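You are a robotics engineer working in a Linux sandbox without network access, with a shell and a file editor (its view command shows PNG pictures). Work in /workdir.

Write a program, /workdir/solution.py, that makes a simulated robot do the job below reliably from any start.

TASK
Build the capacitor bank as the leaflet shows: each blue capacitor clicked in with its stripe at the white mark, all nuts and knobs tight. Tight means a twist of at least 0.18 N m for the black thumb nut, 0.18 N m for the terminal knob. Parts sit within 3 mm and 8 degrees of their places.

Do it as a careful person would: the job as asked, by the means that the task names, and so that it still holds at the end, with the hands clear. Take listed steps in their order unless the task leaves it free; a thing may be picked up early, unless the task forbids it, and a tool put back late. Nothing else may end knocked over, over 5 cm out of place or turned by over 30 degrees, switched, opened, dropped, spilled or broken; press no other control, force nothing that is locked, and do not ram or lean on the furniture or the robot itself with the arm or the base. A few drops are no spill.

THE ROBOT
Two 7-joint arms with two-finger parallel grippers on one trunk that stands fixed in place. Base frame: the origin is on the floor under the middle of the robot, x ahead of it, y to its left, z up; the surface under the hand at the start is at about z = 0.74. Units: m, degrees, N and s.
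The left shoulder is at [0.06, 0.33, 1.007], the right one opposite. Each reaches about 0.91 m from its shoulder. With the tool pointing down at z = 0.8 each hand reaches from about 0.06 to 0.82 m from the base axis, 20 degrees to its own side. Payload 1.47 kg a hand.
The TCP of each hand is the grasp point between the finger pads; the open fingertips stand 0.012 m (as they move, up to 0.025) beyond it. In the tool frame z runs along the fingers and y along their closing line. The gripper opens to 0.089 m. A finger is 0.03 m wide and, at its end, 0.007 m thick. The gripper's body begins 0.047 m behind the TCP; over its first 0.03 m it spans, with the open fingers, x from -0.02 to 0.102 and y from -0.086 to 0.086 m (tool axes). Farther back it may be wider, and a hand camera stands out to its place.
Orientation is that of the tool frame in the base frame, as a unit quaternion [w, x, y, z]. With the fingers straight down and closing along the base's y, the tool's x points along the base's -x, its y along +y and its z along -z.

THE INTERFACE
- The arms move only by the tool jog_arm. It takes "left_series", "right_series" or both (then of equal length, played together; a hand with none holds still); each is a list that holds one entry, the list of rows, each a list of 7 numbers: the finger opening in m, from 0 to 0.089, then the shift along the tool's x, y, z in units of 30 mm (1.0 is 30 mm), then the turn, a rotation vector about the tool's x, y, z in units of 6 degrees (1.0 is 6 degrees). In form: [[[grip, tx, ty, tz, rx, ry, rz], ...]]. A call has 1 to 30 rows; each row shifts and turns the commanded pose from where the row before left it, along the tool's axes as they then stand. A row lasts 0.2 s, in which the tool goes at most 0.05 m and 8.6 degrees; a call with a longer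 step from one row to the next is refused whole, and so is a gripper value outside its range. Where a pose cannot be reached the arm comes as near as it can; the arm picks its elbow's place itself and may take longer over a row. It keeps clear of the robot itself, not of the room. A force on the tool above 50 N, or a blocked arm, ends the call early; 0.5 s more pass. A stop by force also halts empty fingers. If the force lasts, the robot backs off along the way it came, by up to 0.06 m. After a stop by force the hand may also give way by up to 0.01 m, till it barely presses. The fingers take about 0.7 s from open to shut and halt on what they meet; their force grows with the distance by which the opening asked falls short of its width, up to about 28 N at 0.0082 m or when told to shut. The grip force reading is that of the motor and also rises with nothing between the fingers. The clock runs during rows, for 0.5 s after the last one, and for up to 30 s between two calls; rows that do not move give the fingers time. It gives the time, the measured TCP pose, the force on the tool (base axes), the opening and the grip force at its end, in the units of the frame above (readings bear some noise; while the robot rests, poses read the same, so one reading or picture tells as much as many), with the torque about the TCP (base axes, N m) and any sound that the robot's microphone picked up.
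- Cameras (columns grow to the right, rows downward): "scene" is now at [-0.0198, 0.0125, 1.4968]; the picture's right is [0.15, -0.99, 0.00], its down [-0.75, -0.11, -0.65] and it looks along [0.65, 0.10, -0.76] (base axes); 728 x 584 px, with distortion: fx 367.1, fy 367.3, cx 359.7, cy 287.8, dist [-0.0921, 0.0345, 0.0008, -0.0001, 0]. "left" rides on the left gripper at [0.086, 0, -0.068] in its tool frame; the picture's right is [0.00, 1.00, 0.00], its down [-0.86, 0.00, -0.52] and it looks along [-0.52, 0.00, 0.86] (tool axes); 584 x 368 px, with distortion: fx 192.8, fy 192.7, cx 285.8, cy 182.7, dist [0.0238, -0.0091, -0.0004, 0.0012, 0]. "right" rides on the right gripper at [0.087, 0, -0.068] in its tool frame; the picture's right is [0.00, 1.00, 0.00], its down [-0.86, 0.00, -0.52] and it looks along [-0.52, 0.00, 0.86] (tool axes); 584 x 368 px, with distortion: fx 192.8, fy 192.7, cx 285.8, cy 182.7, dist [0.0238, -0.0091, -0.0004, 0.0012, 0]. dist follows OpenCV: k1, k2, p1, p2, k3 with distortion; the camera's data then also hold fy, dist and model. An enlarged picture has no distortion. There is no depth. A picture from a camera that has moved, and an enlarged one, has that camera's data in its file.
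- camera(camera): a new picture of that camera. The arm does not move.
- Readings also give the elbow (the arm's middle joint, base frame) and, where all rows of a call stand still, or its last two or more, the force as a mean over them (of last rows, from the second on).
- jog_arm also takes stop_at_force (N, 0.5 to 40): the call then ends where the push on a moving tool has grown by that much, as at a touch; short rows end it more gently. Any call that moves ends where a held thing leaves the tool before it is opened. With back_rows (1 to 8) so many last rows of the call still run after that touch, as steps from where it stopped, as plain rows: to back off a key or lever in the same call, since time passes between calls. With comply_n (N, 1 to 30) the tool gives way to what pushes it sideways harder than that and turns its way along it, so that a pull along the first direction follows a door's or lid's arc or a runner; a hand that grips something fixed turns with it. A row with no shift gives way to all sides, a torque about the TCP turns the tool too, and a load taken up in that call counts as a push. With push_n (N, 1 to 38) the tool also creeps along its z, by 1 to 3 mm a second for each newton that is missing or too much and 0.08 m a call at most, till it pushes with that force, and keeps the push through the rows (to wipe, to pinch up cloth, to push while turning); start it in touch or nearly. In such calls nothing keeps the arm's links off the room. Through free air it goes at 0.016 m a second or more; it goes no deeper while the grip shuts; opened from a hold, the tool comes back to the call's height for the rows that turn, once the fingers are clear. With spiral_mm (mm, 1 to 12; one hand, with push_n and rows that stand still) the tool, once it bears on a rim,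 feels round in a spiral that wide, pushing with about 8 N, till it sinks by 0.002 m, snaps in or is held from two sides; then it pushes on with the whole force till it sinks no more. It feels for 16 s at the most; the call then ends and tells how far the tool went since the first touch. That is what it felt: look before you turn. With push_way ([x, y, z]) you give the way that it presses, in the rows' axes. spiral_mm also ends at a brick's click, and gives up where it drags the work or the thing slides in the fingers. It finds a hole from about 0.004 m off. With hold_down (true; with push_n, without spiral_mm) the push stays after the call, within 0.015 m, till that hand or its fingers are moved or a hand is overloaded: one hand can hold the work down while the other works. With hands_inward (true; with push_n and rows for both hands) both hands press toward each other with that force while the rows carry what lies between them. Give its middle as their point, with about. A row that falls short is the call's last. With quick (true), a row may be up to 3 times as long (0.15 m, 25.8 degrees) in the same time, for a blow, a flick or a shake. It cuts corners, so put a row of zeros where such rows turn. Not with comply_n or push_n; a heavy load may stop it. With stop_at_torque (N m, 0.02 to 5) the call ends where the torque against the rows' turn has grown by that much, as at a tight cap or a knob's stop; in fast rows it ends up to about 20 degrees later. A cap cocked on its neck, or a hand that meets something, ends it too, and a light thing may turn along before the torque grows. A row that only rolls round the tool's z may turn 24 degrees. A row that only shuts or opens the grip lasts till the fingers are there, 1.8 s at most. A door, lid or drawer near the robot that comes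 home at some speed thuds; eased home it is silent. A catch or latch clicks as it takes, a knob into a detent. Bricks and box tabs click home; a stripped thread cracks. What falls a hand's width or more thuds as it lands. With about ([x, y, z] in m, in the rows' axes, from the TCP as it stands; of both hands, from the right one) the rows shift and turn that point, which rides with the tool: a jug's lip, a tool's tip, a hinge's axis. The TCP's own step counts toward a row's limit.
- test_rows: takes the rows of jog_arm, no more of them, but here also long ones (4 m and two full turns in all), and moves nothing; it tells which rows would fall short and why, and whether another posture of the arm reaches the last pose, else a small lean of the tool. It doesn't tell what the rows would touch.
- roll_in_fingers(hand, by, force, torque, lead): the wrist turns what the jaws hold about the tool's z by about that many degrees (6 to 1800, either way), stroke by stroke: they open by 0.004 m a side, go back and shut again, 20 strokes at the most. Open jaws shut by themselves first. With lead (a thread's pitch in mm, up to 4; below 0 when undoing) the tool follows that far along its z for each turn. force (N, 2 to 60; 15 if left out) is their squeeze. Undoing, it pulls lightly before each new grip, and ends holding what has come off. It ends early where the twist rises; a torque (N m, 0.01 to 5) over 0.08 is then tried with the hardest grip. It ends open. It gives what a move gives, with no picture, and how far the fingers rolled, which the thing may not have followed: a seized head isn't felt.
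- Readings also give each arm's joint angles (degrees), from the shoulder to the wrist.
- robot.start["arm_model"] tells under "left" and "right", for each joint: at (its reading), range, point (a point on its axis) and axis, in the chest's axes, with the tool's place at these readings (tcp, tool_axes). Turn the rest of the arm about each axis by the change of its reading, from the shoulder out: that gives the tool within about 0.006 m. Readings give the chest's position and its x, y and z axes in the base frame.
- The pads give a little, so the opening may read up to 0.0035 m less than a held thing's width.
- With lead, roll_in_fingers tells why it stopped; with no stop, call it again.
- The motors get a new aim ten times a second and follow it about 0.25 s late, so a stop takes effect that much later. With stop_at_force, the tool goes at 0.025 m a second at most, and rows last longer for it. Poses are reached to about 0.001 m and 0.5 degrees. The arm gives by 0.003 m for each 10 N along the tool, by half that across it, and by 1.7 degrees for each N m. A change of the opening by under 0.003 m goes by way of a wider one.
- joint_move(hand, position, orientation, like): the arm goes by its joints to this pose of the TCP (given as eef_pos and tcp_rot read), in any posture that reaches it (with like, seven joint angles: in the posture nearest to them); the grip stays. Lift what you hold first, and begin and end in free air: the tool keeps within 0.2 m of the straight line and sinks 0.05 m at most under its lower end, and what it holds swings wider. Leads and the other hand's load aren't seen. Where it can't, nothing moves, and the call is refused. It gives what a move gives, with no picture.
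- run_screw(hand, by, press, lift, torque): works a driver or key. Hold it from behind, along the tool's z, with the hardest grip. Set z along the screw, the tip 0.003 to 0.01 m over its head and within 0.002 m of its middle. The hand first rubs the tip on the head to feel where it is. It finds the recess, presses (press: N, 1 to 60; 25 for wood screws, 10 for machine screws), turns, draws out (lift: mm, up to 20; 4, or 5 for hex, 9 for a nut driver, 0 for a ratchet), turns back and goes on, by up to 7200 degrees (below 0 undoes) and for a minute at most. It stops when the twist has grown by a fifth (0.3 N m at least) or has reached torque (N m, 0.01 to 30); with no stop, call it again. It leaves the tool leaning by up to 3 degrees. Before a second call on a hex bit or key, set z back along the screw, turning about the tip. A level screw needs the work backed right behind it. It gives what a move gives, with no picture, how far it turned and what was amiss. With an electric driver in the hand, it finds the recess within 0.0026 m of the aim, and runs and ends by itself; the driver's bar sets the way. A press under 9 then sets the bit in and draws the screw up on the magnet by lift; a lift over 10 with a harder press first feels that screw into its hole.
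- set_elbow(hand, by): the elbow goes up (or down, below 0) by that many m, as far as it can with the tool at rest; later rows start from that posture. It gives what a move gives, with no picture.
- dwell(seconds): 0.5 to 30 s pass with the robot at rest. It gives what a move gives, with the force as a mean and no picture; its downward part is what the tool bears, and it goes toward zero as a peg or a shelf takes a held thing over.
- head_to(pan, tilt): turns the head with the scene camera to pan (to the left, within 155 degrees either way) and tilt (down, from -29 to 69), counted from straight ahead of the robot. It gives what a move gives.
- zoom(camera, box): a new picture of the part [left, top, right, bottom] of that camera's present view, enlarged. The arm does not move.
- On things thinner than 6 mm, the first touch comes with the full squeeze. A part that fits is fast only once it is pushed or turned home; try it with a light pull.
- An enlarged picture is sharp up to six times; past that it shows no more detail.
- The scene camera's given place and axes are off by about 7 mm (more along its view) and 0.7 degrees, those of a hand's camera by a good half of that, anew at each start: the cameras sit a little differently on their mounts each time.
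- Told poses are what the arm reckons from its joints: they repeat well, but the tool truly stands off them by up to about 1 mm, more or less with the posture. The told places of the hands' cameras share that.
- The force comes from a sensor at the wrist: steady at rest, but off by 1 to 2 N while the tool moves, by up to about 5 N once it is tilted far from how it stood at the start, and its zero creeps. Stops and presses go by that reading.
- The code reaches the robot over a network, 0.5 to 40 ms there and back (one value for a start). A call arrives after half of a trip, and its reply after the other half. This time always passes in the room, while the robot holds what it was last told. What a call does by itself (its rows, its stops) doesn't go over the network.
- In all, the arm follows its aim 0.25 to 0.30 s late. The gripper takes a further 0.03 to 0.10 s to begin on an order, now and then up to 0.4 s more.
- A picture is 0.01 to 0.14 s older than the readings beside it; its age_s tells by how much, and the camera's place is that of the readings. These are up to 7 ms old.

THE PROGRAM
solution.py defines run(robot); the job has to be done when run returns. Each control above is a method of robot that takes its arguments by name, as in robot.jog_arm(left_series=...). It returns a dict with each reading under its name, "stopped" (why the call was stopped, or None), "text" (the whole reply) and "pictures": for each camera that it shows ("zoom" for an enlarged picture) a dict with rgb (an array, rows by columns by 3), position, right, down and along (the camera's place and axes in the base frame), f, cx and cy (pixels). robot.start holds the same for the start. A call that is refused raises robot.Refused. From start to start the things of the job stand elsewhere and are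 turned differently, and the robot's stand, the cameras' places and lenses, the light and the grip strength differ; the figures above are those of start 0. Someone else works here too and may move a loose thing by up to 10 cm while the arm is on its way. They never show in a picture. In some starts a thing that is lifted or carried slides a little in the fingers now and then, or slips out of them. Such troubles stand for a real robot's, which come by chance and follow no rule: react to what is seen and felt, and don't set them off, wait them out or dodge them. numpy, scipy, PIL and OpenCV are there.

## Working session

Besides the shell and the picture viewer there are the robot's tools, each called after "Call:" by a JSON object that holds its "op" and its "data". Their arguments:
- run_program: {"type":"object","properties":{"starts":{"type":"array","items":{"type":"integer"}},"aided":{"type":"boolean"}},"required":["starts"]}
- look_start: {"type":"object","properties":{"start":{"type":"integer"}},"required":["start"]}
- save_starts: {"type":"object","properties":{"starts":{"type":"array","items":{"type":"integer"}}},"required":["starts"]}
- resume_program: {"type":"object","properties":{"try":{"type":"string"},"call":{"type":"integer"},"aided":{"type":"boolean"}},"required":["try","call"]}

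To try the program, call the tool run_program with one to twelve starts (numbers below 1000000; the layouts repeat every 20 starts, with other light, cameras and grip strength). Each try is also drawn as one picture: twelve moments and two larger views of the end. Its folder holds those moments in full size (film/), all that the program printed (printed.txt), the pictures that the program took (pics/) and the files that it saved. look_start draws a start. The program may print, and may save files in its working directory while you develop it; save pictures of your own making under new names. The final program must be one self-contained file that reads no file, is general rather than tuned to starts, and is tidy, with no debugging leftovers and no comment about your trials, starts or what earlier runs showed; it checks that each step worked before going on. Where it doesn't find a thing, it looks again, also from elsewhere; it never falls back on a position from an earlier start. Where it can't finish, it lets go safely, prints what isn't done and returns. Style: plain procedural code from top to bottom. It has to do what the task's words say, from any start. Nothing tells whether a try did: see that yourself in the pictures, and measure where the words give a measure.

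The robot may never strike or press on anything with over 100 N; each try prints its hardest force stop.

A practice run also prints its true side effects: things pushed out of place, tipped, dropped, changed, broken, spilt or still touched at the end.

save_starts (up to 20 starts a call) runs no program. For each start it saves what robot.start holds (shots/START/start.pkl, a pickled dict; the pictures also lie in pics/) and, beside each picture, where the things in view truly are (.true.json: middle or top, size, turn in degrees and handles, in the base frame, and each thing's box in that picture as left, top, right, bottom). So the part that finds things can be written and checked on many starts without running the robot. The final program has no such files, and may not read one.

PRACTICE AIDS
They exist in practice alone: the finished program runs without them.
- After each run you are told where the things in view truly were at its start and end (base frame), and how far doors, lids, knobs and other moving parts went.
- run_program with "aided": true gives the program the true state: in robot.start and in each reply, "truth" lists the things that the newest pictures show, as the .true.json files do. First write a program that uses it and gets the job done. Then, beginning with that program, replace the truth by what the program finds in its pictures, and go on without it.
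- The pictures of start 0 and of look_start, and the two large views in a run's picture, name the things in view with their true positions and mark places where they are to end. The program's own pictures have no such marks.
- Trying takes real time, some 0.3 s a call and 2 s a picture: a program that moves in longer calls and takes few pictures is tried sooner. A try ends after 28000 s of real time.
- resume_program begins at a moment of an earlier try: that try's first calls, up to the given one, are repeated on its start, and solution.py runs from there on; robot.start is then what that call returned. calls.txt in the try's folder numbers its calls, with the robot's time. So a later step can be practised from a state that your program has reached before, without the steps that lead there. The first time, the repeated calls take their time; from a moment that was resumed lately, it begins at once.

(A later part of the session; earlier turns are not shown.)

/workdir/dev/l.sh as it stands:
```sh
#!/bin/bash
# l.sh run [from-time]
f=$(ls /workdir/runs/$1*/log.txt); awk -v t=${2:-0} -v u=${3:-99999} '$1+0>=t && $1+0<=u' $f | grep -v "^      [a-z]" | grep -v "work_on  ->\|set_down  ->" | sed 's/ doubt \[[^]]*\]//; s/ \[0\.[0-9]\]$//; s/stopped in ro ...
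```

Call:
{"op": "run_program", "data": {"starts": [110,111,112,113,114,115,116,117,118,119]}}

```text
start 110: the program ran to its end; ended at 1108 s after 384 calls; force stops 0; side effects: none; picture: runs/049_start110/film.png
truly, at the start (base frame, m): link board middle [0.521, 0.07, 0.781], turned -87.0 degrees; hold-down strap middle [0.337, 0.063, 0.745], turned -91.0 degrees; sleeved bus bar middle [0.684, 0.464, 0.757], turned -19.0 degrees; sleeved bus bar middle [0.612, -0.229, 0.757], turned 78.0 degrees; snubber capacitor middle [0.393, -0.274, 0.757], turned 151.0 degrees; link capacitor middle [0.617, 0.242, 0.765], turned -81.0 degrees; link capacitor middle [0.728, 0.277, 0.765], turned 158.0 degrees; link capacitor middle [0.633, 0.381, 0.765], turned 82.0 degrees; link capacitor middle [0.371, 0.26, 0.765], turned -166.0 degrees; link capacitor middle [0.556, 0.288, 0.765], turned -26.0 degrees; link capacitor middle [0.414, 0.429, 0.765], turned -106.0 degrees; black thumb nut middle [0.419, -0.107, 0.748], turned -123.0 degrees; terminal knob middle [0.553, -0.273, 0.751], turned 35.0 degrees; black thumb nut middle [0.559, -0.147, 0.748], turned 61.0 degrees; terminal knob middle [0.445, -0.413, 0.751], turned -2.0 degrees
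truly, at the end (base frame, m): link board middle [0.522, 0.07, 0.781], turned -88.0 degrees; hold-down strap middle [0.548, 0.071, 0.809], turned -88.0 degrees; sleeved bus bar middle [0.452, 0.139, 0.791], turned 93.0 degrees; sleeved bus bar middle [0.458, -0.006, 0.791], turned -87.0 degrees; snubber capacitor middle [0.454, 0.068, 0.772], turned -88.0 degrees; link capacitor middle [0.519, 0.018, 0.779], turned -87.0 degrees; link capacitor middle [0.579, 0.072, 0.779], turned -87.0 degrees; link capacitor middle [0.577, 0.124, 0.779], turned -87.0 degrees; link capacitor middle [0.517, 0.07, 0.779], turned -88.0 degrees; link capacitor middle [0.581, 0.02, 0.779], turned -87.0 degrees; link capacitor middle [0.515, 0.122, 0.779], turned -88.0 degrees; black thumb nut middle [0.544, 0.163, 0.822], turned -125.0 degrees; terminal knob middle [0.452, 0.11, 0.791], turned 48.0 degrees; black thumb nut middle [0.552, -0.021, 0.822], turned 37.0 degrees; terminal knob middle [0.456, 0.024, 0.791], turned 30.0 degrees; bay fan middle [0.41, -1.03, 0.78], turned -87.0 degrees
The capacitor bank is built.
sim 1108.0 pics 102

start 111: the program ran to its end; ended at 1337 s after 501 calls; force stops 0; side effects: none; picture: runs/049_start111/film.png
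truly, at the start (base frame, m): link board middle [0.564, -0.004, 0.781], turned -93.0 degrees; hold-down strap middle [0.397, 0.071, 0.745], turned -97.0 degrees; sleeved bus bar middle [0.49, 0.2, 0.757], turned 63.0 degrees; sleeved bus bar middle [0.396, -0.277, 0.757], turned -4.0 degrees; snubber capacitor middle [0.536, -0.223, 0.757], turned 164.0 degrees; link capacitor middle [0.643, 0.176, 0.765], turned -95.0 degrees; link capacitor middle [0.616, 0.246, 0.765], turned 113.0 degrees; link capacitor middle [0.644, 0.326, 0.765], turned 95.0 degrees; link capacitor middle [0.583, 0.176, 0.765], turned -13.0 degrees; link capacitor middle [0.494, 0.353, 0.765], turned 61.0 degrees; link capacitor middle [0.571, 0.381, 0.765], turned -88.0 degrees; black thumb nut middle [0.698, -0.225, 0.748], turned 31.0 degrees; terminal knob middle [0.599, -0.317, 0.751], turned -16.0 degrees; black thumb nut middle [0.643, -0.233, 0.748], turned 177.0 degrees; terminal knob middle [0.512, -0.309, 0.751], turned -129.0 degrees
truly, at the end (base frame, m): link board middle [0.565, -0.003, 0.781], turned -93.0 degrees; hold-down strap middle [0.591, -0.005, 0.809], turned -93.0 degrees; sleeved bus bar middle [0.501, 0.073, 0.791], turned 87.0 degrees; sleeved bus bar middle [0.493, -0.072, 0.791], turned -94.0 degrees; snubber capacitor middle [0.497, 0.0, 0.772], turned -93.0 degrees; link capacitor middle [0.557, -0.055, 0.779], turned -93.0 degrees; link capacitor middle [0.622, -0.006, 0.779], turned -93.0 degrees; link capacitor middle [0.56, -0.003, 0.779], turned -93.0 degrees; link capacitor middle [0.618, -0.058, 0.779], turned -93.0 degrees; link capacitor middle [0.625, 0.046, 0.779], turned -93.0 degrees; link capacitor middle [0.563, 0.049, 0.779], turned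 -93.0 degrees; black thumb nut middle [0.585, -0.096, 0.822], turned 25.0 degrees; terminal knob middle [0.499, 0.044, 0.791], turned -1.0 degrees; black thumb nut middle [0.596, 0.087, 0.822], turned 168.0 degrees; terminal knob middle [0.494, -0.042, 0.791], turned -138.0 degrees
Setback: the capacitor slipped out
Setback: the capacitor sits badly in the fingers
The capacitor bank is built.
sim 1336.8 pics 137

start 112: the program ran to its end; ended at 1382 s after 569 calls; force stops 0; side effects: none; picture: runs/049_start112/film.png
truly, at the start (base frame, m): link board middle [0.649, -0.008, 0.781], turned -93.0 degrees; hold-down strap middle [0.49, 0.042, 0.745], turned -88.0 degrees; sleeved bus bar middle [0.603, 0.198, 0.757], turned 80.0 degrees; sleeved bus bar middle [0.578, -0.392, 0.757], turned 36.0 degrees; snubber capacitor middle [0.525, -0.241, 0.757], turned 71.0 degrees; link capacitor middle [0.793, 0.13, 0.765], turned 91.0 degrees; link capacitor middle [0.763, 0.216, 0.765], turned -114.0 degrees; link capacitor middle [0.701, 0.372, 0.765], turned -168.0 degrees; link capacitor middle [0.677, 0.162, 0.765], turned -126.0 degrees; link capacitor middle [0.543, 0.192, 0.765], turned 87.0 degrees; link capacitor middle [0.561, 0.311, 0.765], turned -169.0 degrees; black thumb nut middle [0.819, -0.201, 0.748], turned -122.0 degrees; terminal knob middle [0.87, -0.283, 0.751], turned 146.0 degrees; black thumb nut middle [0.653, -0.229, 0.748], turned -46.0 degrees; terminal knob middle [0.595, -0.267, 0.751], turned 60.0 degrees
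truly, at the end (base frame, m): link board middle [0.573, -0.009, 0.781], turned -93.0 degrees; hold-down strap middle [0.6, -0.011, 0.809], turned -93.0 degrees; sleeved bus bar middle [0.51, 0.067, 0.791], turned 86.0 degrees; sleeved bus bar middle [0.501, -0.078, 0.791], turned -93.0 degrees; snubber capacitor middle [0.505, -0.005, 0.772], turned -93.0 degrees; link capacitor middle [0.63, -0.013, 0.779], turned -93.0 degrees; link capacitor middle [0.633, 0.039, 0.779], turned -94.0 degrees; link capacitor middle [0.571, 0.043, 0.779], turned -93.0 degrees; link capacitor middle [0.565, -0.061, 0.779], turned -94.0 degrees; link capacitor middle [0.627, -0.065, 0.779], turned -93.0 degrees; link capacitor middle [0.568, -0.009, 0.779], turned -94.0 degrees; black thumb nut middle [0.594, -0.103, 0.822], turned -119.0 degrees; terminal knob middle [0.508, 0.037, 0.791], turned 129.0 degrees; black thumb nut middle [0.604, 0.081, 0.822], turned -43.0 degrees; terminal knob middle [0.503, -0.049, 0.791], turned 63.0 degrees
Setback: the board is not where it was
Setback: the board is not where it was
Setback: the board is not where it was
Setback: the fingers did not get the nut
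Setback: the board is not where it was
The capacitor bank is built.
sim 1382.0 pics 137

start 113: the program ran to its end; ended at 1300 s after 492 calls; force stops 0; side effects: none; picture: runs/049_start113/film.png
truly, at the start (base frame, m): link board middle [0.628, 0.108, 0.781], turned -88.0 degrees; hold-down strap middle [0.441, 0.108, 0.745], turned -84.0 degrees; sleeved bus bar middle [0.462, 0.289, 0.757], turned -93.0 degrees; sleeved bus bar middle [0.552, -0.14, 0.757], turned 65.0 degrees; snubber capacitor middle [0.637, -0.058, 0.757], turned 166.0 degrees; link capacitor middle [0.675, 0.304, 0.765], turned -82.0 degrees; link capacitor middle [0.797, 0.322, 0.765], turned -164.0 degrees; link capacitor middle [0.606, 0.487, 0.765], turned 113.0 degrees; link capacitor middle [0.606, 0.264, 0.765], turned -168.0 degrees; link capacitor middle [0.522, 0.276, 0.765], turned -77.0 degrees; link capacitor middle [0.587, 0.346, 0.765], turned 17.0 degrees; black thumb nut middle [0.774, -0.126, 0.748], turned -117.0 degrees; terminal knob middle [0.673, -0.273, 0.751], turned 7.0 degrees; black thumb nut middle [0.625, -0.14, 0.748], turned 35.0 degrees; terminal knob middle [0.631, -0.192, 0.751], turned 119.0 degrees
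truly, at the end (base frame, m): link board middle [0.62, 0.099, 0.781], turned -90.0 degrees; hold-down strap middle [0.646, 0.1, 0.809], turned -90.0 degrees; sleeved bus bar middle [0.552, 0.171, 0.791], turned 90.0 degrees; sleeved bus bar middle [0.552, 0.027, 0.791], turned -90.0 degrees; snubber capacitor middle [0.552, 0.098, 0.772], turned -90.0 degrees; link capacitor middle [0.615, 0.099, 0.779], turned -90.0 degrees; link capacitor middle [0.676, 0.151, 0.779], turned -90.0 degrees; link capacitor middle [0.614, 0.151, 0.779], turned -89.0 degrees; link capacitor middle [0.677, 0.047, 0.779], turned -90.0 degrees; link capacitor middle [0.615, 0.047, 0.779], turned -90.0 degrees; link capacitor middle [0.677, 0.099, 0.779], turned -89.0 degrees; black thumb nut middle [0.646, 0.007, 0.822], turned -137.0 degrees; terminal knob middle [0.551, 0.142, 0.791], turned 28.0 degrees; black thumb nut middle [0.645, 0.191, 0.822], turned 32.0 degrees; terminal knob middle [0.552, 0.056, 0.791], turned 120.0 degrees
Setback: the fingers did not get the capacitor
The capacitor bank is built.
sim 1299.8 pics 117

start 114: the program ran to its end; ended at 1134 s after 419 calls; force stops 0; side effects: none; picture: runs/049_start114/film.png
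truly, at the start (base frame, m): link board middle [0.406, 0.172, 0.781], turned 92.0 degrees; hold-down strap middle [0.258, 0.105, 0.745], turned -88.0 degrees; sleeved bus bar middle [0.342, 0.466, 0.757], turned -171.0 degrees; sleeved bus bar middle [0.295, -0.112, 0.757], turned -10.0 degrees; snubber capacitor middle [0.462, -0.041, 0.757], turned 120.0 degrees; link capacitor middle [0.437, 0.415, 0.765], turned 120.0 degrees; link capacitor middle [0.712, 0.429, 0.765], turned 13.0 degrees; link capacitor middle [0.627, 0.548, 0.765], turned 53.0 degrees; link capacitor middle [0.315, 0.332, 0.765], turned -85.0 degrees; link capacitor middle [0.422, 0.489, 0.765], turned 161.0 degrees; link capacitor middle [0.551, 0.514, 0.765], turned 63.0 degrees; black thumb nut middle [0.539, 0.016, 0.748], turned 101.0 degrees; terminal knob middle [0.454, -0.259, 0.751], turned -120.0 degrees; black thumb nut middle [0.441, -0.176, 0.748], turned 46.0 degrees; terminal knob middle [0.375, -0.057, 0.751], turned -121.0 degrees; leaflet middle [0.693, 0.145, 0.873], turned -97.0 degrees
truly, at the end (base frame, m): link board middle [0.406, 0.173, 0.781], turned 91.0 degrees; hold-down strap middle [0.38, 0.172, 0.809], turned -89.0 degrees; sleeved bus bar middle [0.475, 0.102, 0.791], turned -89.0 degrees; sleeved bus bar middle [0.472, 0.247, 0.791], turned 91.0 degrees; snubber capacitor middle [0.474, 0.175, 0.772], turned 91.0 degrees; link capacitor middle [0.411, 0.121, 0.779], turned 91.0 degrees; link capacitor middle [0.41, 0.225, 0.779], turned 92.0 degrees; link capacitor middle [0.348, 0.224, 0.779], turned 91.0 degrees; link capacitor middle [0.349, 0.12, 0.779], turned 91.0 degrees; link capacitor middle [0.349, 0.172, 0.779], turned 92.0 degrees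; link capacitor middle [0.411, 0.173, 0.779], turned 90.0 degrees; black thumb nut middle [0.381, 0.08, 0.822], turned 73.0 degrees; terminal knob middle [0.474, 0.131, 0.791], turned -96.0 degrees; black thumb nut middle [0.378, 0.264, 0.822], turned 67.0 degrees; terminal knob middle [0.473, 0.217, 0.791], turned -132.0 degrees; bay fan middle [0.405, -0.918, 0.78], turned 86.0 degrees
Setback: the fingers did not get the snubber
The capacitor bank is built.
sim 1134.3 pics 107

start 115: the program ran to its end; ended at 1179 s after 431 calls; force stops 0; side effects: none; picture: runs/049_start115/film.png
truly, at the start (base frame, m): link board middle [0.583, 0.055, 0.781], turned -90.0 degrees; hold-down strap middle [0.412, -0.033, 0.745], turned -101.0 degrees; sleeved bus bar middle [0.449, 0.362, 0.757], turned -103.0 degrees; sleeved bus bar middle [0.477, -0.23, 0.757], turned -8.0 degrees; snubber capacitor middle [0.541, -0.137, 0.757], turned -70.0 degrees; link capacitor middle [0.673, 0.272, 0.765], turned -101.0 degrees; link capacitor middle [0.627, 0.366, 0.765], turned 148.0 degrees; link capacitor middle [0.693, 0.517, 0.765], turned -32.0 degrees; link capacitor middle [0.462, 0.237, 0.765], turned -93.0 degrees; link capacitor middle [0.525, 0.313, 0.765], turned -39.0 degrees; link capacitor middle [0.591, 0.281, 0.765], turned -158.0 degrees; black thumb nut middle [0.733, -0.129, 0.748], turned 135.0 degrees; terminal knob middle [0.631, -0.285, 0.751], turned -57.0 degrees; black thumb nut middle [0.755, -0.222, 0.748], turned -43.0 degrees; terminal knob middle [0.61, -0.231, 0.751], turned 158.0 degrees
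truly, at the end (base frame, m): link board middle [0.585, 0.055, 0.781], turned -91.0 degrees; hold-down strap middle [0.611, 0.054, 0.809], turned -90.0 degrees; sleeved bus bar middle [0.517, 0.128, 0.791], turned 90.0 degrees; sleeved bus bar middle [0.516, -0.017, 0.791], turned -90.0 degrees; snubber capacitor middle [0.517, 0.056, 0.772], turned -90.0 degrees; link capacitor middle [0.641, 0.002, 0.779], turned -91.0 degrees; link capacitor middle [0.58, 0.107, 0.779], turned -90.0 degrees; link capacitor middle [0.642, 0.106, 0.779], turned -90.0 degrees; link capacitor middle [0.579, 0.003, 0.779], turned -93.0 degrees; link capacitor middle [0.58, 0.055, 0.779], turned -90.0 degrees; link capacitor middle [0.642, 0.054, 0.779], turned -91.0 degrees; black thumb nut middle [0.612, 0.146, 0.822], turned 98.0 degrees; terminal knob middle [0.517, 0.098, 0.791], turned -44.0 degrees; black thumb nut middle [0.61, -0.038, 0.822], turned -42.0 degrees; terminal knob middle [0.516, 0.012, 0.791], turned 148.0 degrees
The capacitor bank is built.
sim 1179.3 pics 107

start 116: the program ran to its end; ended at 504 s after 316 calls; force stops 0; side effects: none; picture: runs/049_start116/film.png
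truly, at the start (base frame, m): link board middle [0.718, -0.073, 0.781], turned 109.0 degrees; hold-down strap middle [0.535, 0.115, 0.745], turned 96.0 degrees; sleeved bus bar middle [0.546, 0.295, 0.757], turned -168.0 degrees; sleeved bus bar middle [0.543, -0.369, 0.757], turned -54.0 degrees; snubber capacitor middle [0.739, -0.274, 0.757], turned -142.0 degrees; link capacitor middle [0.652, 0.192, 0.765], turned -78.0 degrees; link capacitor middle [0.765, 0.252, 0.765], turned -61.0 degrees; link capacitor middle [0.902, 0.317, 0.765], turned -178.0 degrees; link capacitor middle [0.713, 0.123, 0.765], turned -153.0 degrees; link capacitor middle [0.765, 0.323, 0.765], turned -43.0 degrees; link capacitor middle [0.671, 0.38, 0.765], turned 43.0 degrees; black thumb nut middle [0.836, -0.261, 0.748], turned -63.0 degrees; terminal knob middle [0.655, -0.496, 0.751], turned -157.0 degrees; black thumb nut middle [0.87, -0.327, 0.748], turned -176.0 degrees; terminal knob middle [0.665, -0.361, 0.751], turned 129.0 degrees
truly, at the end (base frame, m): link board middle [0.64, -0.092, 0.781], turned 106.0 degrees; hold-down strap middle [0.599, 0.174, 0.745], turned 60.0 degrees; sleeved bus bar middle [0.546, 0.295, 0.757], turned -168.0 degrees; sleeved bus bar middle [0.543, -0.369, 0.757], turned -54.0 degrees; snubber capacitor middle [0.739, -0.274, 0.757], turned -142.0 degrees; link capacitor middle [0.659, -0.141, 0.779], turned 106.0 degrees; link capacitor middle [0.57, -0.059, 0.779], turned 106.0 degrees; link capacitor middle [0.668, 0.102, 0.765], turned 123.0 degrees; link capacitor middle [0.6, -0.158, 0.779], turned 107.0 degrees; link capacitor middle [0.645, -0.091, 0.779], turned 106.0 degrees; link capacitor middle [0.585, -0.109,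 0.779], turned 107.0 degrees; black thumb nut middle [0.836, -0.261, 0.748], turned -63.0 degrees; terminal knob middle [0.655, -0.496, 0.751], turned -157.0 degrees; black thumb nut middle [0.87, -0.327, 0.748], turned -176.0 degrees; terminal knob middle [0.665, -0.361, 0.751], turned 129.0 degrees
Setback: the capacitor sits badly in the fingers
Setback: the capacitor or the board has shifted too far
Setback: the board is out of reach
Setback: the board is out of reach
Setback: the board is out of reach
Setback: the board is out of reach
Setback: the board is out of reach
given up
sim 503.9 pics 63

start 117: the program ran to its end; ended at 1408 s after 551 calls; force stops 0; side effects: none; picture: runs/049_start117/film.png
truly, at the start (base frame, m): link board middle [0.601, -0.021, 0.781], turned -95.0 degrees; hold-down strap middle [0.45, 0.047, 0.745], turned -87.0 degrees; sleeved bus bar middle [0.531, 0.279, 0.757], turned 114.0 degrees; sleeved bus bar middle [0.547, -0.367, 0.757], turned 10.0 degrees; snubber capacitor middle [0.585, -0.238, 0.757], turned -127.0 degrees; link capacitor middle [0.667, 0.158, 0.765], turned -105.0 degrees; link capacitor middle [0.683, 0.285, 0.765], turned -126.0 degrees; link capacitor middle [0.658, 0.453, 0.765], turned 83.0 degrees; link capacitor middle [0.579, 0.176, 0.765], turned -81.0 degrees; link capacitor middle [0.599, 0.266, 0.765], turned -83.0 degrees; link capacitor middle [0.615, 0.333, 0.765], turned 39.0 degrees; black thumb nut middle [0.772, -0.187, 0.748], turned -94.0 degrees; terminal knob middle [0.741, -0.294, 0.751], turned 25.0 degrees; black thumb nut middle [0.842, -0.207, 0.748], turned -114.0 degrees; terminal knob middle [0.666, -0.32, 0.751], turned 164.0 degrees
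truly, at the end (base frame, m): link board middle [0.58, -0.028, 0.781], turned -94.0 degrees; hold-down strap middle [0.607, -0.03, 0.809], turned -94.0 degrees; sleeved bus bar middle [0.518, 0.05, 0.791], turned 86.0 degrees; sleeved bus bar middle [0.507, -0.095, 0.791], turned -94.0 degrees; snubber capacitor middle [0.512, -0.023, 0.772], turned -94.0 degrees; link capacitor middle [0.571, -0.08, 0.779], turned -94.0 degrees; link capacitor middle [0.637, -0.033, 0.779], turned -95.0 degrees; link capacitor middle [0.579, 0.024, 0.779], turned -94.0 degrees; link capacitor middle [0.633, -0.084, 0.779], turned -94.0 degrees; link capacitor middle [0.575, -0.028, 0.779], turned -94.0 degrees; link capacitor middle [0.641, 0.019, 0.779], turned -95.0 degrees; black thumb nut middle [0.613, 0.062, 0.822], turned -98.0 degrees; terminal knob middle [0.516, 0.02, 0.791], turned 37.0 degrees; black thumb nut middle [0.599, -0.122, 0.822], turned -121.0 degrees; terminal knob middle [0.509, -0.066, 0.791], turned 156.0 degrees
Setback: the views of the board do not agree
Setback: the fingers did not get the capacitor
Setback: the snubber slipped out
Setback: the snubber slipped out
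The capacitor bank is built.
sim 1408.0 pics 138

start 118: the program ran to its end; ended at 1250 s after 457 calls; force stops 0; side effects: none; picture: runs/049_start118/film.png
truly, at the start (base frame, m): link board middle [0.634, 0.05, 0.781], turned -90.0 degrees; hold-down strap middle [0.482, 0.013, 0.745], turned -84.0 degrees; sleeved bus bar middle [0.826, 0.374, 0.757], turned -110.0 degrees; sleeved bus bar middle [0.633, -0.154, 0.757], turned -94.0 degrees; snubber capacitor middle [0.485, -0.23, 0.757], turned 84.0 degrees; link capacitor middle [0.673, 0.239, 0.765], turned -51.0 degrees; link capacitor middle [0.725, 0.308, 0.765], turned 161.0 degrees; link capacitor middle [0.515, 0.496, 0.765], turned 9.0 degrees; link capacitor middle [0.495, 0.22, 0.765], turned 25.0 degrees; link capacitor middle [0.609, 0.288, 0.765], turned -66.0 degrees; link capacitor middle [0.526, 0.375, 0.765], turned 90.0 degrees; black thumb nut middle [0.707, -0.122, 0.748], turned -64.0 degrees; terminal knob middle [0.759, -0.323, 0.751], turned 146.0 degrees; black thumb nut middle [0.697, -0.299, 0.748], turned -172.0 degrees; terminal knob middle [0.685, -0.355, 0.751], turned 112.0 degrees
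truly, at the end (base frame, m): link board middle [0.618, 0.059, 0.781], turned -92.0 degrees; hold-down strap middle [0.645, 0.058, 0.809], turned -93.0 degrees; sleeved bus bar middle [0.554, 0.134, 0.791], turned 88.0 degrees; sleeved bus bar middle [0.547, -0.011, 0.791], turned -92.0 degrees; snubber capacitor middle [0.549, 0.061, 0.772], turned -92.0 degrees; link capacitor middle [0.673, 0.005, 0.779], turned -92.0 degrees; link capacitor middle [0.613, 0.059, 0.779], turned -93.0 degrees; link capacitor middle [0.615, 0.111, 0.779], turned -92.0 degrees; link capacitor middle [0.611, 0.007, 0.779], turned -93.0 degrees; link capacitor middle [0.675, 0.057, 0.779], turned -92.0 degrees; link capacitor middle [0.677, 0.109, 0.779], turned -93.0 degrees; black thumb nut middle [0.648, 0.15, 0.822], turned -117.0 degrees; terminal knob middle [0.552, 0.105, 0.791], turned 148.0 degrees; black thumb nut middle [0.64, -0.034, 0.822], turned 133.0 degrees; terminal knob middle [0.548, 0.019, 0.791], turned 114.0 degrees
The capacitor bank is built.
sim 1250.0 pics 114

start 119: the program ran to its end; ended at 1359 s after 481 calls; force stops 0; side effects: none; picture: runs/049_start119/film.png
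truly, at the start (base frame, m): link board middle [0.71, -0.109, 0.781], turned -94.0 degrees; hold-down strap middle [0.486, -0.307, 0.745], turned -94.0 degrees; sleeved bus bar middle [0.508, -0.052, 0.757], turned -48.0 degrees; sleeved bus bar middle [0.564, -0.308, 0.757], turned 92.0 degrees; snubber capacitor middle [0.678, -0.369, 0.757], turned -87.0 degrees; link capacitor middle [0.695, 0.077, 0.765], turned -174.0 degrees; link capacitor middle [0.774, 0.207, 0.765], turned 74.0 degrees; link capacitor middle [0.811, 0.315, 0.765], turned 43.0 degrees; link capacitor middle [0.75, 0.074, 0.765], turned 14.0 degrees; link capacitor middle [0.518, 0.081, 0.765], turned 147.0 degrees; link capacitor middle [0.548, 0.197, 0.765], turned 116.0 degrees; black thumb nut middle [0.748, -0.298, 0.748], turned 72.0 degrees; terminal knob middle [0.702, -0.516, 0.751], turned 155.0 degrees; black thumb nut middle [0.747, -0.355, 0.748], turned 90.0 degrees; terminal knob middle [0.56, -0.425, 0.751], turned 176.0 degrees
truly, at the end (base frame, m): link board middle [0.65, -0.15, 0.781], turned -95.0 degrees; hold-down strap middle [0.677, -0.152, 0.809], turned -95.0 degrees; sleeved bus bar middle [0.589, -0.072, 0.791], turned 86.0 degrees; sleeved bus bar middle [0.577, -0.216, 0.791], turned -94.0 degrees; snubber capacitor middle [0.583, -0.144, 0.772], turned -94.0 degrees; link capacitor middle [0.645, -0.149, 0.779], turned -95.0 degrees; link capacitor middle [0.649, -0.097, 0.779], turned -94.0 degrees; link capacitor middle [0.711, -0.103, 0.779], turned -95.0 degrees; link capacitor middle [0.707, -0.154, 0.779], turned -95.0 degrees; link capacitor middle [0.641, -0.201, 0.779], turned -95.0 degrees; link capacitor middle [0.702, -0.206, 0.779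], turned -94.0 degrees; black thumb nut middle [0.684, -0.06, 0.822], turned 56.0 degrees; terminal knob middle [0.586, -0.101, 0.791], turned 156.0 degrees; black thumb nut middle [0.668, -0.243, 0.822], turned 82.0 degrees; terminal knob middle [0.579, -0.187, 0.791], turned 170.0 degrees
The capacitor bank is built.
sim 1359.3 pics 115
```

```bash
cd /workdir/dev; ./l.sh 049_start116 | grep -v test_rows | tail -75
```

```text
  413.8 # 52    jog F3 at (724.9,275.6,32.6|0,140.1) F=[0.2, -0.5, 0.7] w=34.8 
  416.0 # 52    jog_arm {'push_n': 3} at (725,275.2,32.5|0,140.1) F=[1, -0.6, 1.7] w=34.8 
  420.3 # 52 shift  -> None 
  420.3 # 52 > work_on capacitor (52,-4,14|0,0)
  423.9 # 52    joint_move left drift 16 -> 4 [-65.9, -12.4, -3.9, 121.3, -1, 71, 0.7]
  428.9 # 52    joint_move left drift 27 -> 12 [-2.7, 46, 12.1, 66.1, -9.3, 68.8, 9.4]
  428.9 # 53 sight_board view False -> False (631.2,-102.1,0|109.8,0)share 0.50
  428.9 # 54 inspect left capacitor(731.3,276,0|179.7,0) 0.20 -> True  share 0.60
  434.5 # 54    jog F5 at (732,276,37.1|-0.2,179.9) F=[0.2, -0.3, 0.4] w=48.8 
  436.2 # 54 take left capacitor(731.3,276,0|179.7,0) (0,0,36.3|180,180) 35 14 -> None w=34.8
  440.7 # 55 measure_held left 2 -> False [-0.8, 0, 37.5, 0, -0.1, -180.0]best 0.13
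  441.9 # 55 SETBACK the capacitor sits badly in the fingers
  441.9 # 55 > set_down left (650,125,37.5|-50.2,179.9)
  446.7 # 55    joint_move left drift 24 -> 24 [1.6, 42.8, 23.5, 86.3, -18.8, 54.2, -20.2]
  447.7 # 55    jog F3 at (651.7,119,67.3|-50.6,179.3) F=[-0.1, 0, 1.0] w=34.4 touch
  449.8 # 55    jog_arm {'push_n': 3} at (651.8,118.9,67.3|-50.6,179.3) F=[0, -0.1, 2.4] w=34.4 
  453.5 # 55    joint_move left drift 24 -> 8 [13.6, 36.9, 7.8, 84.2, -4.7, 58.8, -28.4]
  453.5 # 55 > work_on capacitor (52,-4,14|0,0)
  454.8 # 56 sight_board view False -> False (631.2,-102.1,0|109.8,0)share 0.07
  454.8 # 57 inspect left capacitor(651.4,119.5,0|140.6,0) -50.58 -> True  share 0.50
  460.2 # 57    jog F5 at (651.8,119.9,36.8|-39.4,179.9) F=[0.3, 0, 0.6] w=49.6 
  461.9 # 57 take left capacitor(651.4,119.5,0|140.6,0) (0,0,36.3|180,180) 35 14 -> None w=34.8
  465.7 # 58 measure_held left 2 -> True [-1, 0, 37.1, 0.5, -0.1, -179.9]best 0.75
  465.7 # 59 sight_board view False -> True (640.6,-91.7,0|106.6,0)share 0.66
  465.7 # 59 sight_board view -> True (640.6,-91.7,0|106.6,0)share 0.66
  465.7 # 59 SETBACK the capacitor or the board has shifted too far
  465.7 # 59 > set_down left (650,125,37.2|-50.2,179.8)
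  469.5 # 59 SETBACK the capacitor has turned in the fingers
  469.5 # 59 > set_down left (675,125,37.2|-50.2,179.8)
  470.4 # 59    jog_arm {} at (651.1,124.5,74|-50.2,179.7) F=[-1.8, -0.3, 8.3] w=0.0 the held thing left the tool
  470.4 # 59 SETBACK the capacitor slipped out
  471.5 # 59    jog_arm {} at (648.7,125.8,97.3|-50.1,179.9) F=[0.2, 0, 0.7] w=0.0 the held thing left the tool
  472.3 # 59 > search_bench False
  474.9 # 60 sight_board view False -> True (641,-92.2,0|106.6,0)share 0.66
  474.9 # 60 discover 1 capacitor(666.8,102,0|120.4,0)
  474.9 # 60 search_bench  -> None
  474.9 # 60 board_goal 2 -> (631,-102.2,0|106.6,0) 
  474.9 # 60 board_goal 10 -> (621,-102.2,0|106.6,0) 
  476.6 # 61 sight_board view False -> True (640.9,-92,0|106.6,0)share 0.73
  476.6 # 62 inspect left strap(534.3,115.5,0|-83.5,0) -> True  share 0.70
  476.6 # 62 > shift strap(534.3,115.5,0|-83.5,0) (0,27,64|0,0) [board(621,-102.2,0|106.6,0),board(631,-97.2,0|106.6,0)]
  476.6 # 62 arm_agrees left [(534.3,115.5,86.9|-83.5,180),(534.3,115.5,26.9|-83.5,180),(600,175,86.9|-120,180),(600,175,26.9|-120,180)] -> True 
  482.4 # 62    jog F5 at (534.3,115.9,26.5|-83.4,179.9) F=[0.4, -0.4, 0.6] w=56.0 
  483.9 # 62 take left strap(534.3,115.5,0|-83.5,0) (-0,0,26.9|0,180) 40.00 16 -> None w=40.1
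  483.9 # 62 > set_down left (600,175,26.9|-120,180)
  489.5 # 62    jog F3 at (600,175.1,26.9|-119.9,179.7) F=[-0.3, -0.1, -0.6] w=40.1 touch
  491.6 # 62    jog_arm {'push_n': 3} at (599.8,175.2,26.8|-119.9,180) F=[0.5, -0.2, 0.8] w=40.1 
  493.8 # 62    jog_arm {'push_n': 3} at (599.8,175.3,26.7|-119.9,179.9) F=[-1, -0.1, 2.1] w=40.1 
  496.8 # 62 shift  -> None 
  496.8 # 62 > slide_board (621,-102.2,0|106.6,0)
  496.8 # 62 SETBACK the board is out of reach
  503.9 # 62    joint_move left drift 35 -> 7 [-63.2, -12.3, -6.5, 121.2, -1.3, 70.9, 0.6]
  503.9 # 63 discover 1 
  503.9 # 63 survey  -> None
  503.9 # 63 board_goal 2 -> (620.9,-92,0|106.6,0) 
  503.9 # 63 board_goal 10 -> (620.9,-102,0|106.6,0) 
  503.9 # 63 > slide_board (620.9,-102,0|106.6,0)
  503.9 # 63 SETBACK the board is out of reach
  503.9 # 63 board_goal 2 -> (620.9,-92,0|106.6,0) 
  503.9 # 63 board_goal 10 -> (620.9,-102,0|106.6,0) 
  503.9 # 63 > slide_board (620.9,-102,0|106.6,0)
  503.9 # 63 SETBACK the board is out of reach
  503.9 # 63 board_goal 2 -> (620.9,-92,0|106.6,0) 
  503.9 # 63 board_goal 10 -> (620.9,-102,0|106.6,0) 
  503.9 # 63 > slide_board (620.9,-102,0|106.6,0)
  503.9 # 63 SETBACK the board is out of reach
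  503.9 # 63 board_goal 2 -> (620.9,-92,0|106.6,0) 
  503.9 # 63 board_goal 10 -> (620.9,-102,0|106.6,0) 
  503.9 # 63 > slide_board (620.9,-102,0|106.6,0)
  503.9 # 63 SETBACK the board is out of reach
  503.9 # 63 board_goal 2 -> (620.9,-92,0|106.6,0) 
  503.9 # 63 board_goal 10 -> (620.9,-102,0|106.6,0) 
  503.9 # 63 > slide_board (620.9,-102,0|106.6,0)
  503.9 # 63 SETBACK the board is out of reach
  503.9 # 63 END
```

View /workdir/runs/049_start116/film.png

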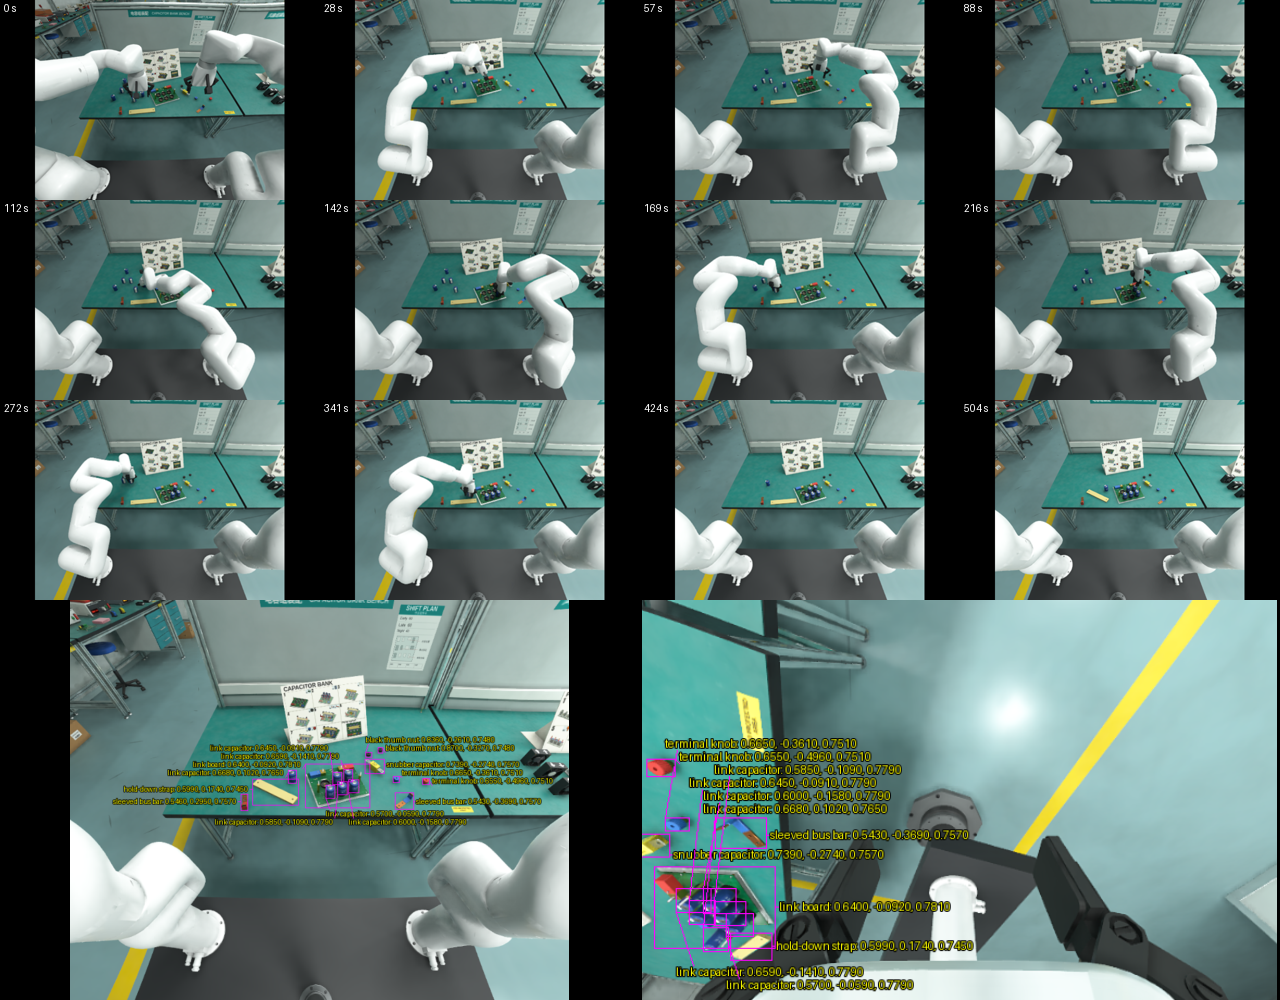

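```bash
cd /workdir/dev; ./l.sh 049_start116 0 412 | grep -v "test_rows\|joint_move\|home_in" | grep "board_goal\|slide_board\|take\|put_in\|measure_held\|set_down\|calibrate\|SETBACK" | cut -c1-170 | tail -42; python3 v.py 049_start116 54,55,58,59; cat v.py
```

```text
   68.6 #  9 calibrate  -> None {'left': [-0.21, -5.08, -1.24, -0.07, 0.4, -0.17], 'right': [-1.39, 0.14, -3.74, -0.53, -0.12, 0.1]}(719,-71.7,0|109.6,0) [1.4]
   79.1 # 10 board_goal 2 -> (639,-111.7,0|109.6,0) 
   79.1 # 10 board_goal 10 -> (629,-101.7,0|109.6,0) 
   79.1 # 10 > slide_board (629,-101.7,0|109.6,0)
  100.2 # 12 slide_board  -> None 
  111.5 # 14 take right capacitor(713.2,123.3,-0|-152.7,0) (5.2,0,33|180,150) 35.00 16 -> None w=34.8
  111.5 # 14 > set_down right (600,75,33|40,150)
  129.9 # 16 take right capacitor(605.2,78.5,-0|-140.6,0) (0,0,36.3|180,180) 35 14 -> None w=34.8
  136.4 # 17 measure_held right 2 -> True [-0.8, 0, 36.3, 0.3, -0.1, -179.0]best 0.81
  141.9 # 18 put_in right (-52,58,14|0,0) -> None under 13.8
  169.2 # 22 take left capacitor(651.1,191.9,-0|-77.4,0) (-0,-0,34.3|60,180) 35.00 16 -> None w=34.8
  169.2 # 22 > set_down left (600,75,34.3|-20,180)
  197.6 # 24 take right capacitor(601.2,74.4,0|-81.1,0) (0,0,36.3|180,180) 35 14 -> None w=34.8
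  206.6 # 25 measure_held right 2 -> True [-0, 0, 37.1, -0.1, 0.3, 179.1]best 0.76
  212.1 # 26 put_in right (-52,-4,14|0,0) -> None under 13.7
  240.8 # 30 take left capacitor(671.6,380.3,0|43.8,0) (0,0,36.3|180,180) 35 14 -> None w=34.8
  246.8 # 31 measure_held left 2 -> True [-0.6, 0, 37.6, 0.4, -0.1, -179.1]best 0.80
  252.4 # 32 put_in left (0,58,14|0,0) -> None under 13.8
  271.8 # 36 take left capacitor(764.8,252.1,-0|-58.9,0) (-0.9,-1.6,34.2|60,170) 35.00 16 -> None w=34.8
  271.8 # 36 > set_down left (725,225,34.2|0,170)
  297.2 # 38 take left capacitor(725.5,224.3,0|-61.4,0) (0,0,36.3|180,180) 35 14 -> None w=34.8
  308.2 # 39 measure_held left 2 -> True [-1.2, 0, 37.8, 0.3, -0.1, -179.9]best 0.82
  314.6 # 40 put_in left (52,58,14|0,0) -> None under 13.6
  332.5 # 44 take left capacitor(765.1,322.4,0|-40,0) (-4.2,-4.2,26.3|45,180) 35.00 16 -> None w=34.8
  332.5 # 44 > set_down left (600,75,26.3|-20,180)
  366.9 # 46 take right capacitor(605.7,73,-0|-66.9,0) (0,0,36.3|180,180) 35 14 -> None w=34.8
  374.7 # 47 measure_held right 2 -> True [1.4, 0.1, 36.7, -0.1, -0.1, -175.0]best 0.85
  380.3 # 48 put_in right (0,-4,14|0,0) -> None under 14.0
  409.5 # 52 take left capacitor(901.1,317.6,0|-177.7,0) (6.6,0,31.9|180,140) 35.00 16 -> None w=34.8
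  409.5 # 52 > set_down left (725,275,31.9|0,140)
from off import *
# v.py run i,j,k-l [cols] [scale] [raw]: pictures (numbered as "#" after taking) with the things known at the next picture
V=views(sys.argv[1]); ii=[]
for p in sys.argv[2].split(','): a=list(map(int,p.split('-'))); ii+=range(a[0],a[-1]+1)
ims=[]
for i in ii:
    v=restore(V[i-1]); n=V[min(i,len(V)-1)]; th=list(n['things'])
    th+=[{'kind':a['held']['kind'],'pose':V[i-1]['told'][h]@a['held']['grasp']} for h,a in n['arms'].items() if a['held'] and V[i-1]['arms'][h]['held']]
    im=draw(v,[] if 'raw' in sys.argv else [t for t in th if t['kind']!='board' or 'board' in sys.argv])
    if im.shape[1]>600: im=cv2.resize(im,(584,int(584*im.shape[0]/im.shape[1])),interpolation=cv2.INTER_AREA) if len(ii)>2 else im
    cv2.putText(im,f"{i} {V[i-1]['tag']} {V[i-1]['t']}",(4,16),0,0.55,(255,255,0),1); ims.append(im)
mont(ims,'/workdir/pics/a.png',int(sys.argv[3]) if len(sys.argv)>3 else 3,float(sys.argv[4]) if len(sys.argv)>4 else 1)
```

View /workdir/pics/a.png

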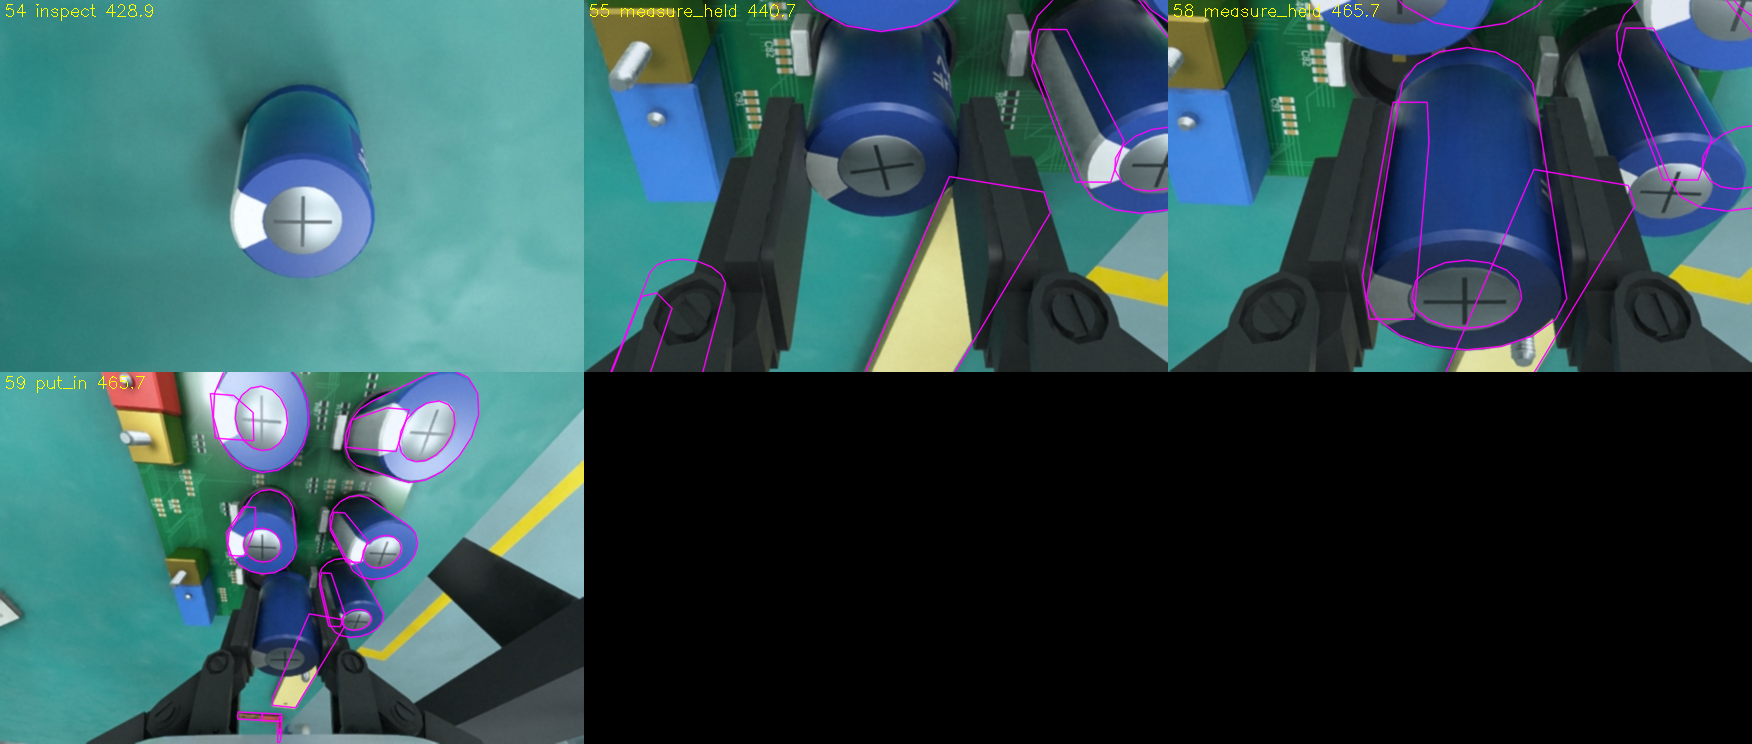

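```bash
cd /workdir/dev; ./l.sh 049_start112 | grep -v "test_rows\|joint_move\|home_in" | grep -B7 -A2 "SETBACK the board" | cut -c1-150 | head -60; for s in 111 117; do echo == $s; ./l.sh 049_start$s | grep -v "test_rows\|joint_move\|home_in" | grep -B3 -A3 "SETBACK" | cut -c1-150; done
```

```text
  248.3 # 35 sight_board view False -> False (573.8,-8.5,0|-93.8,0)share 0.11
  248.3 # 36 inspect left capacitor(700.4,371.3,-0|-168.1,0) 13.99 -> True  share 0.46
  253.1 # 36    jog F5 at (700.5,371.8,36.6|12.1,179.8) F=[-0.3, 0.2, -0.4] w=48.8 
  254.6 # 36 take left capacitor(700.4,371.3,-0|-168.1,0) (0,0,36.3|180,180) 35 14 -> None w=34.8
  258.5 # 37 measure_held left 2 -> True [-0.2, -0, 36.8, 0, 0.1, -179.9]best 0.69
  258.5 # 38 sight_board view False -> False (572.1,-10.5,0|-94,0)share 0.35
  258.5 # 38 sight_board view -> False (573.8,-8.5,0|-93.8,0)share 0.35
  258.5 # 38 SETBACK the board is not where it was
  258.5 # 38 > set_down left (700,150,36.8|106.3,179.9)
  264.8 # 38    jog F3 at (700,149.9,36.8|106.3,179.9) F=[-0.6, 0, -0.3] w=34.8 
--
  322.6 # 47 sight_board view False -> True (571.7,-11.7,0|-94,0)share 0.46
  322.6 # 48 inspect left capacitor(709.1,147.4,-0|90.4,0) 90.22 -> True  share 0.52
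  328.2 # 48    jog F5 at (709.2,147.4,37.2|90.2,179.7) F=[-0.4, 0.1, -0.3] w=48.8 
  330.0 # 48 take left capacitor(709.1,147.4,-0|90.4,0) (0,0,36.3|0,180) 35 14 -> None w=34.8
  338.3 # 49 measure_held left 2 -> True [-2.8, 0, 37.5, -0, 0, -0.1]best 0.67
  338.3 # 50 sight_board view False -> False (576.5,-14.7,0|-96.3,0)share 0.10
  338.3 # 50 sight_board view -> False (571.7,-11.7,0|-94,0)share 0.10
  338.3 # 50 SETBACK the board is not where it was
  338.3 # 50 > set_down left (700,150,37.6|-74.1,179.8)
  343.1 # 50    jog F3 at (700.1,149.2,37.8|-74.3,179.9) F=[0.2, 0, -0.5] w=34.8 
--
  349.5 # 51 sight_board view False -> True (571.8,-7.4,0|-93.4,0)share 0.43
  349.5 # 52 inspect left capacitor(700.7,147.7,-0|-73.4,0) -74.19 -> True  share 0.27
  356.0 # 52    jog F5 at (701.1,148,36.3|-73.6,179.9) F=[-0.7, 0.2, -0.6] w=48.8 
  356.9 # 52 take left capacitor(700.7,147.7,-0|-73.4,0) (0,0,36.3|0,180) 35 14 -> None w=34.8
  360.0 # 53 measure_held left 2 -> True [-1.1, 0, 36.4, -0.1, -0, -0.1]best 0.68
  360.0 # 54 sight_board view False -> False (573.9,-9.4,0|-93.6,0)share 0.40
  360.0 # 54 sight_board view -> False (571.8,-7.4,0|-93.4,0)share 0.40
  360.0 # 54 SETBACK the board is not where it was
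  360.0 # 54 > set_down left (700,150,36.4|-73.5,179.9)
  364.8 # 54    jog F3 at (700.3,150.1,36.9|-73.3,179.9) F=[0, 0.7, -0.5] w=34.8 
--
  881.4 # 98 sight_board view False -> False (571.1,-9.4,0|-93.2,0)share 0.30
  881.4 # 99 inspect left red bar(599,170.5,0|79.9,0) 258.34 -> True  share 0.62
  886.0 # 99    jog F5 at (609,227.5,26.3|-100.2,179.7) F=[-0.4, 0.3, -0.2] w=34.8 
  887.1 # 99 take left red bar(599,170.5,0|79.9,0) (58,0,26.6|180,180) 21 14 -> None w=21.2
  890.0 #100 measure_held left 2 -> True [59.1, -0, 26.4, 0.3, -0.2, 179.9]best 0.55
  890.0 #101 sight_board view False -> False (573.9,-10.3,0|-92.9,0)share 0.32
  890.0 #101 sight_board view -> False (571.1,-9.4,0|-93.2,0)share 0.32
  890.0 #101 SETBACK the board is not where it was
  890.0 #101 > set_down left (500,200,26.5|6.8,179.8)
  898.7 #101    jog F3 at (499.8,199.6,26.4|6.5,179.7) F=[-0.2, 0, -0.4] w=21.2 touch
== 111
  123.2 # 18    jog F5 at (643.3,176.4,35.6|-96,179.9) F=[-0.4, -0.3, -0.7] w=48.8 
  124.1 # 18 take left capacitor(643.3,176.7,0|-96,0) (0,0,36.3|0,180) 35 14 -> None w=34.8
  126.7 # 18    jog_arm {} at (665.6,108.4,102.7|-94.9,179.7) F=[0.2, 0.5, 0.5] w=0.0 the held thing left the tool
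  126.7 # 18 SETBACK the capacitor slipped out
  128.4 # 18 > search_bench False
  130.4 # 19 sight_board view True -> True (563.6,-3.9,0|-93.4,0)share 0.52
  130.4 # 19 discover 1 capacitor(665.4,159.5,0|-85.7,0)
--
  256.7 # 39    jog F5 at (644.2,324.6,36.3|94.8,179.8) F=[0, -0.4, -0.3] w=48.8 
  257.7 # 39 take left capacitor(643.9,324.4,0|94.6,0) (0,0,36.3|0,180) 35 14 -> None w=34.8
  267.3 # 40 measure_held left 2 -> False [0.2, 0, 36.5, -0, -0.2, 0.1]best 0.30
  268.5 # 40 SETBACK the capacitor sits badly in the fingers
  268.5 # 40 > set_down left (600,200,36.5|-73.2,179.8)
  273.0 # 40    jog F3 at (600.1,198.9,57.3|-73.2,179.8) F=[-0.1, -0.6, -0.6] w=34.8 touch
  275.1 # 40    jog_arm {'push_n': 3} at (600.4,198.8,57.2|-73.2,179.9) F=[-1.4, 0.1, 3.5] w=34.8 
== 117
   73.6 #  9 SETBACK the views of the board do not agree
  135.3 # 18 calibrate  -> None {'left': [-1.34, 1.44, 6.73, 0.06, 0.23, 0.13], 'right': [0.69, -2.97, -8.29, -0.64, -0.03, 0.21]}(599.2,-21.1,0|-94.7
  144.4 # 19 discover 1 strap(450.4,47.3,0|-87.3,0) snubber(584.4,-237.6,0|-126.9,0) capacitor(614.2,331.4,0|63.1,0) [1.7]
  144.4 # 19 get_bearings  -> None [-7.36, -3.24, 2.73, 0.51, -0.15, -0.13]
--
  175.2 # 22 sight_board view False -> True (581.6,-29.1,0|-95,0)share 0.60
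  175.2 # 23 inspect left capacitor(579.1,177.1,0|-81,0) -82.73 -> True  share 0.46
  180.2 # 23    jog F5 at (578.8,177.1,36.5|-80.9,179.8) F=[-0.1, 0, 0.2] w=48.8 
  182.6 # 23 SETBACK the fingers did not get the capacitor
  183.5 # 23 > search_bench False
  186.5 # 24 sight_board view False -> True (582.8,-29.4,0|-94.5,0)share 0.75
  186.5 # 24 discover 1 capacitor(651.1,205.3,0|-87.8,0)
--
  925.1 #106    jog F5 at (582.5,-237.3,34.7|-127,179.7) F=[0.2, 0.2, -0.6] w=39.6 
  926.0 #106 take right snubber(583.2,-237.5,0|-127.2,0) (0,0,34.9|0,180) 26 14 -> None w=26.0
  928.2 #106    jog_arm {} at (514.7,-169.7,124.5|-114.3,179.7) F=[-0.3, 0.1, -0.6] w=0.0 the held thing left the tool
  928.2 #106 SETBACK the snubber slipped out
  929.0 #106 > search_bench False
  930.0 #107 sight_board view True -> True (579.2,-29,0|-94.7,0)share 0.66
  930.0 #107 discover 1 snubber(487.1,-151.8,0|-179.2,0)
--
  949.1 #111 take right snubber(485.9,-156.4,36.6|177.1,166) (0,-0,-3.7|90,0) 46.00 16 -> None w=46.0
  949.1 #111 > set_down right (500,-275,37.7|60,180)
  951.1 #111    jog_arm {} at (486.1,-157.1,123.7|86.8,166.1) F=[0, 0.2, -0.9] w=0.0 the held thing left the tool
  951.1 #111 SETBACK the snubber slipped out
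  952.0 #111 > search_bench False
  954.2 #112 sight_board view True -> True (577.8,-29,0|-94.3,0)share 0.74
  954.2 #112 discover 1 snubber(524.6,-290.2,0|-172.3,0)
```

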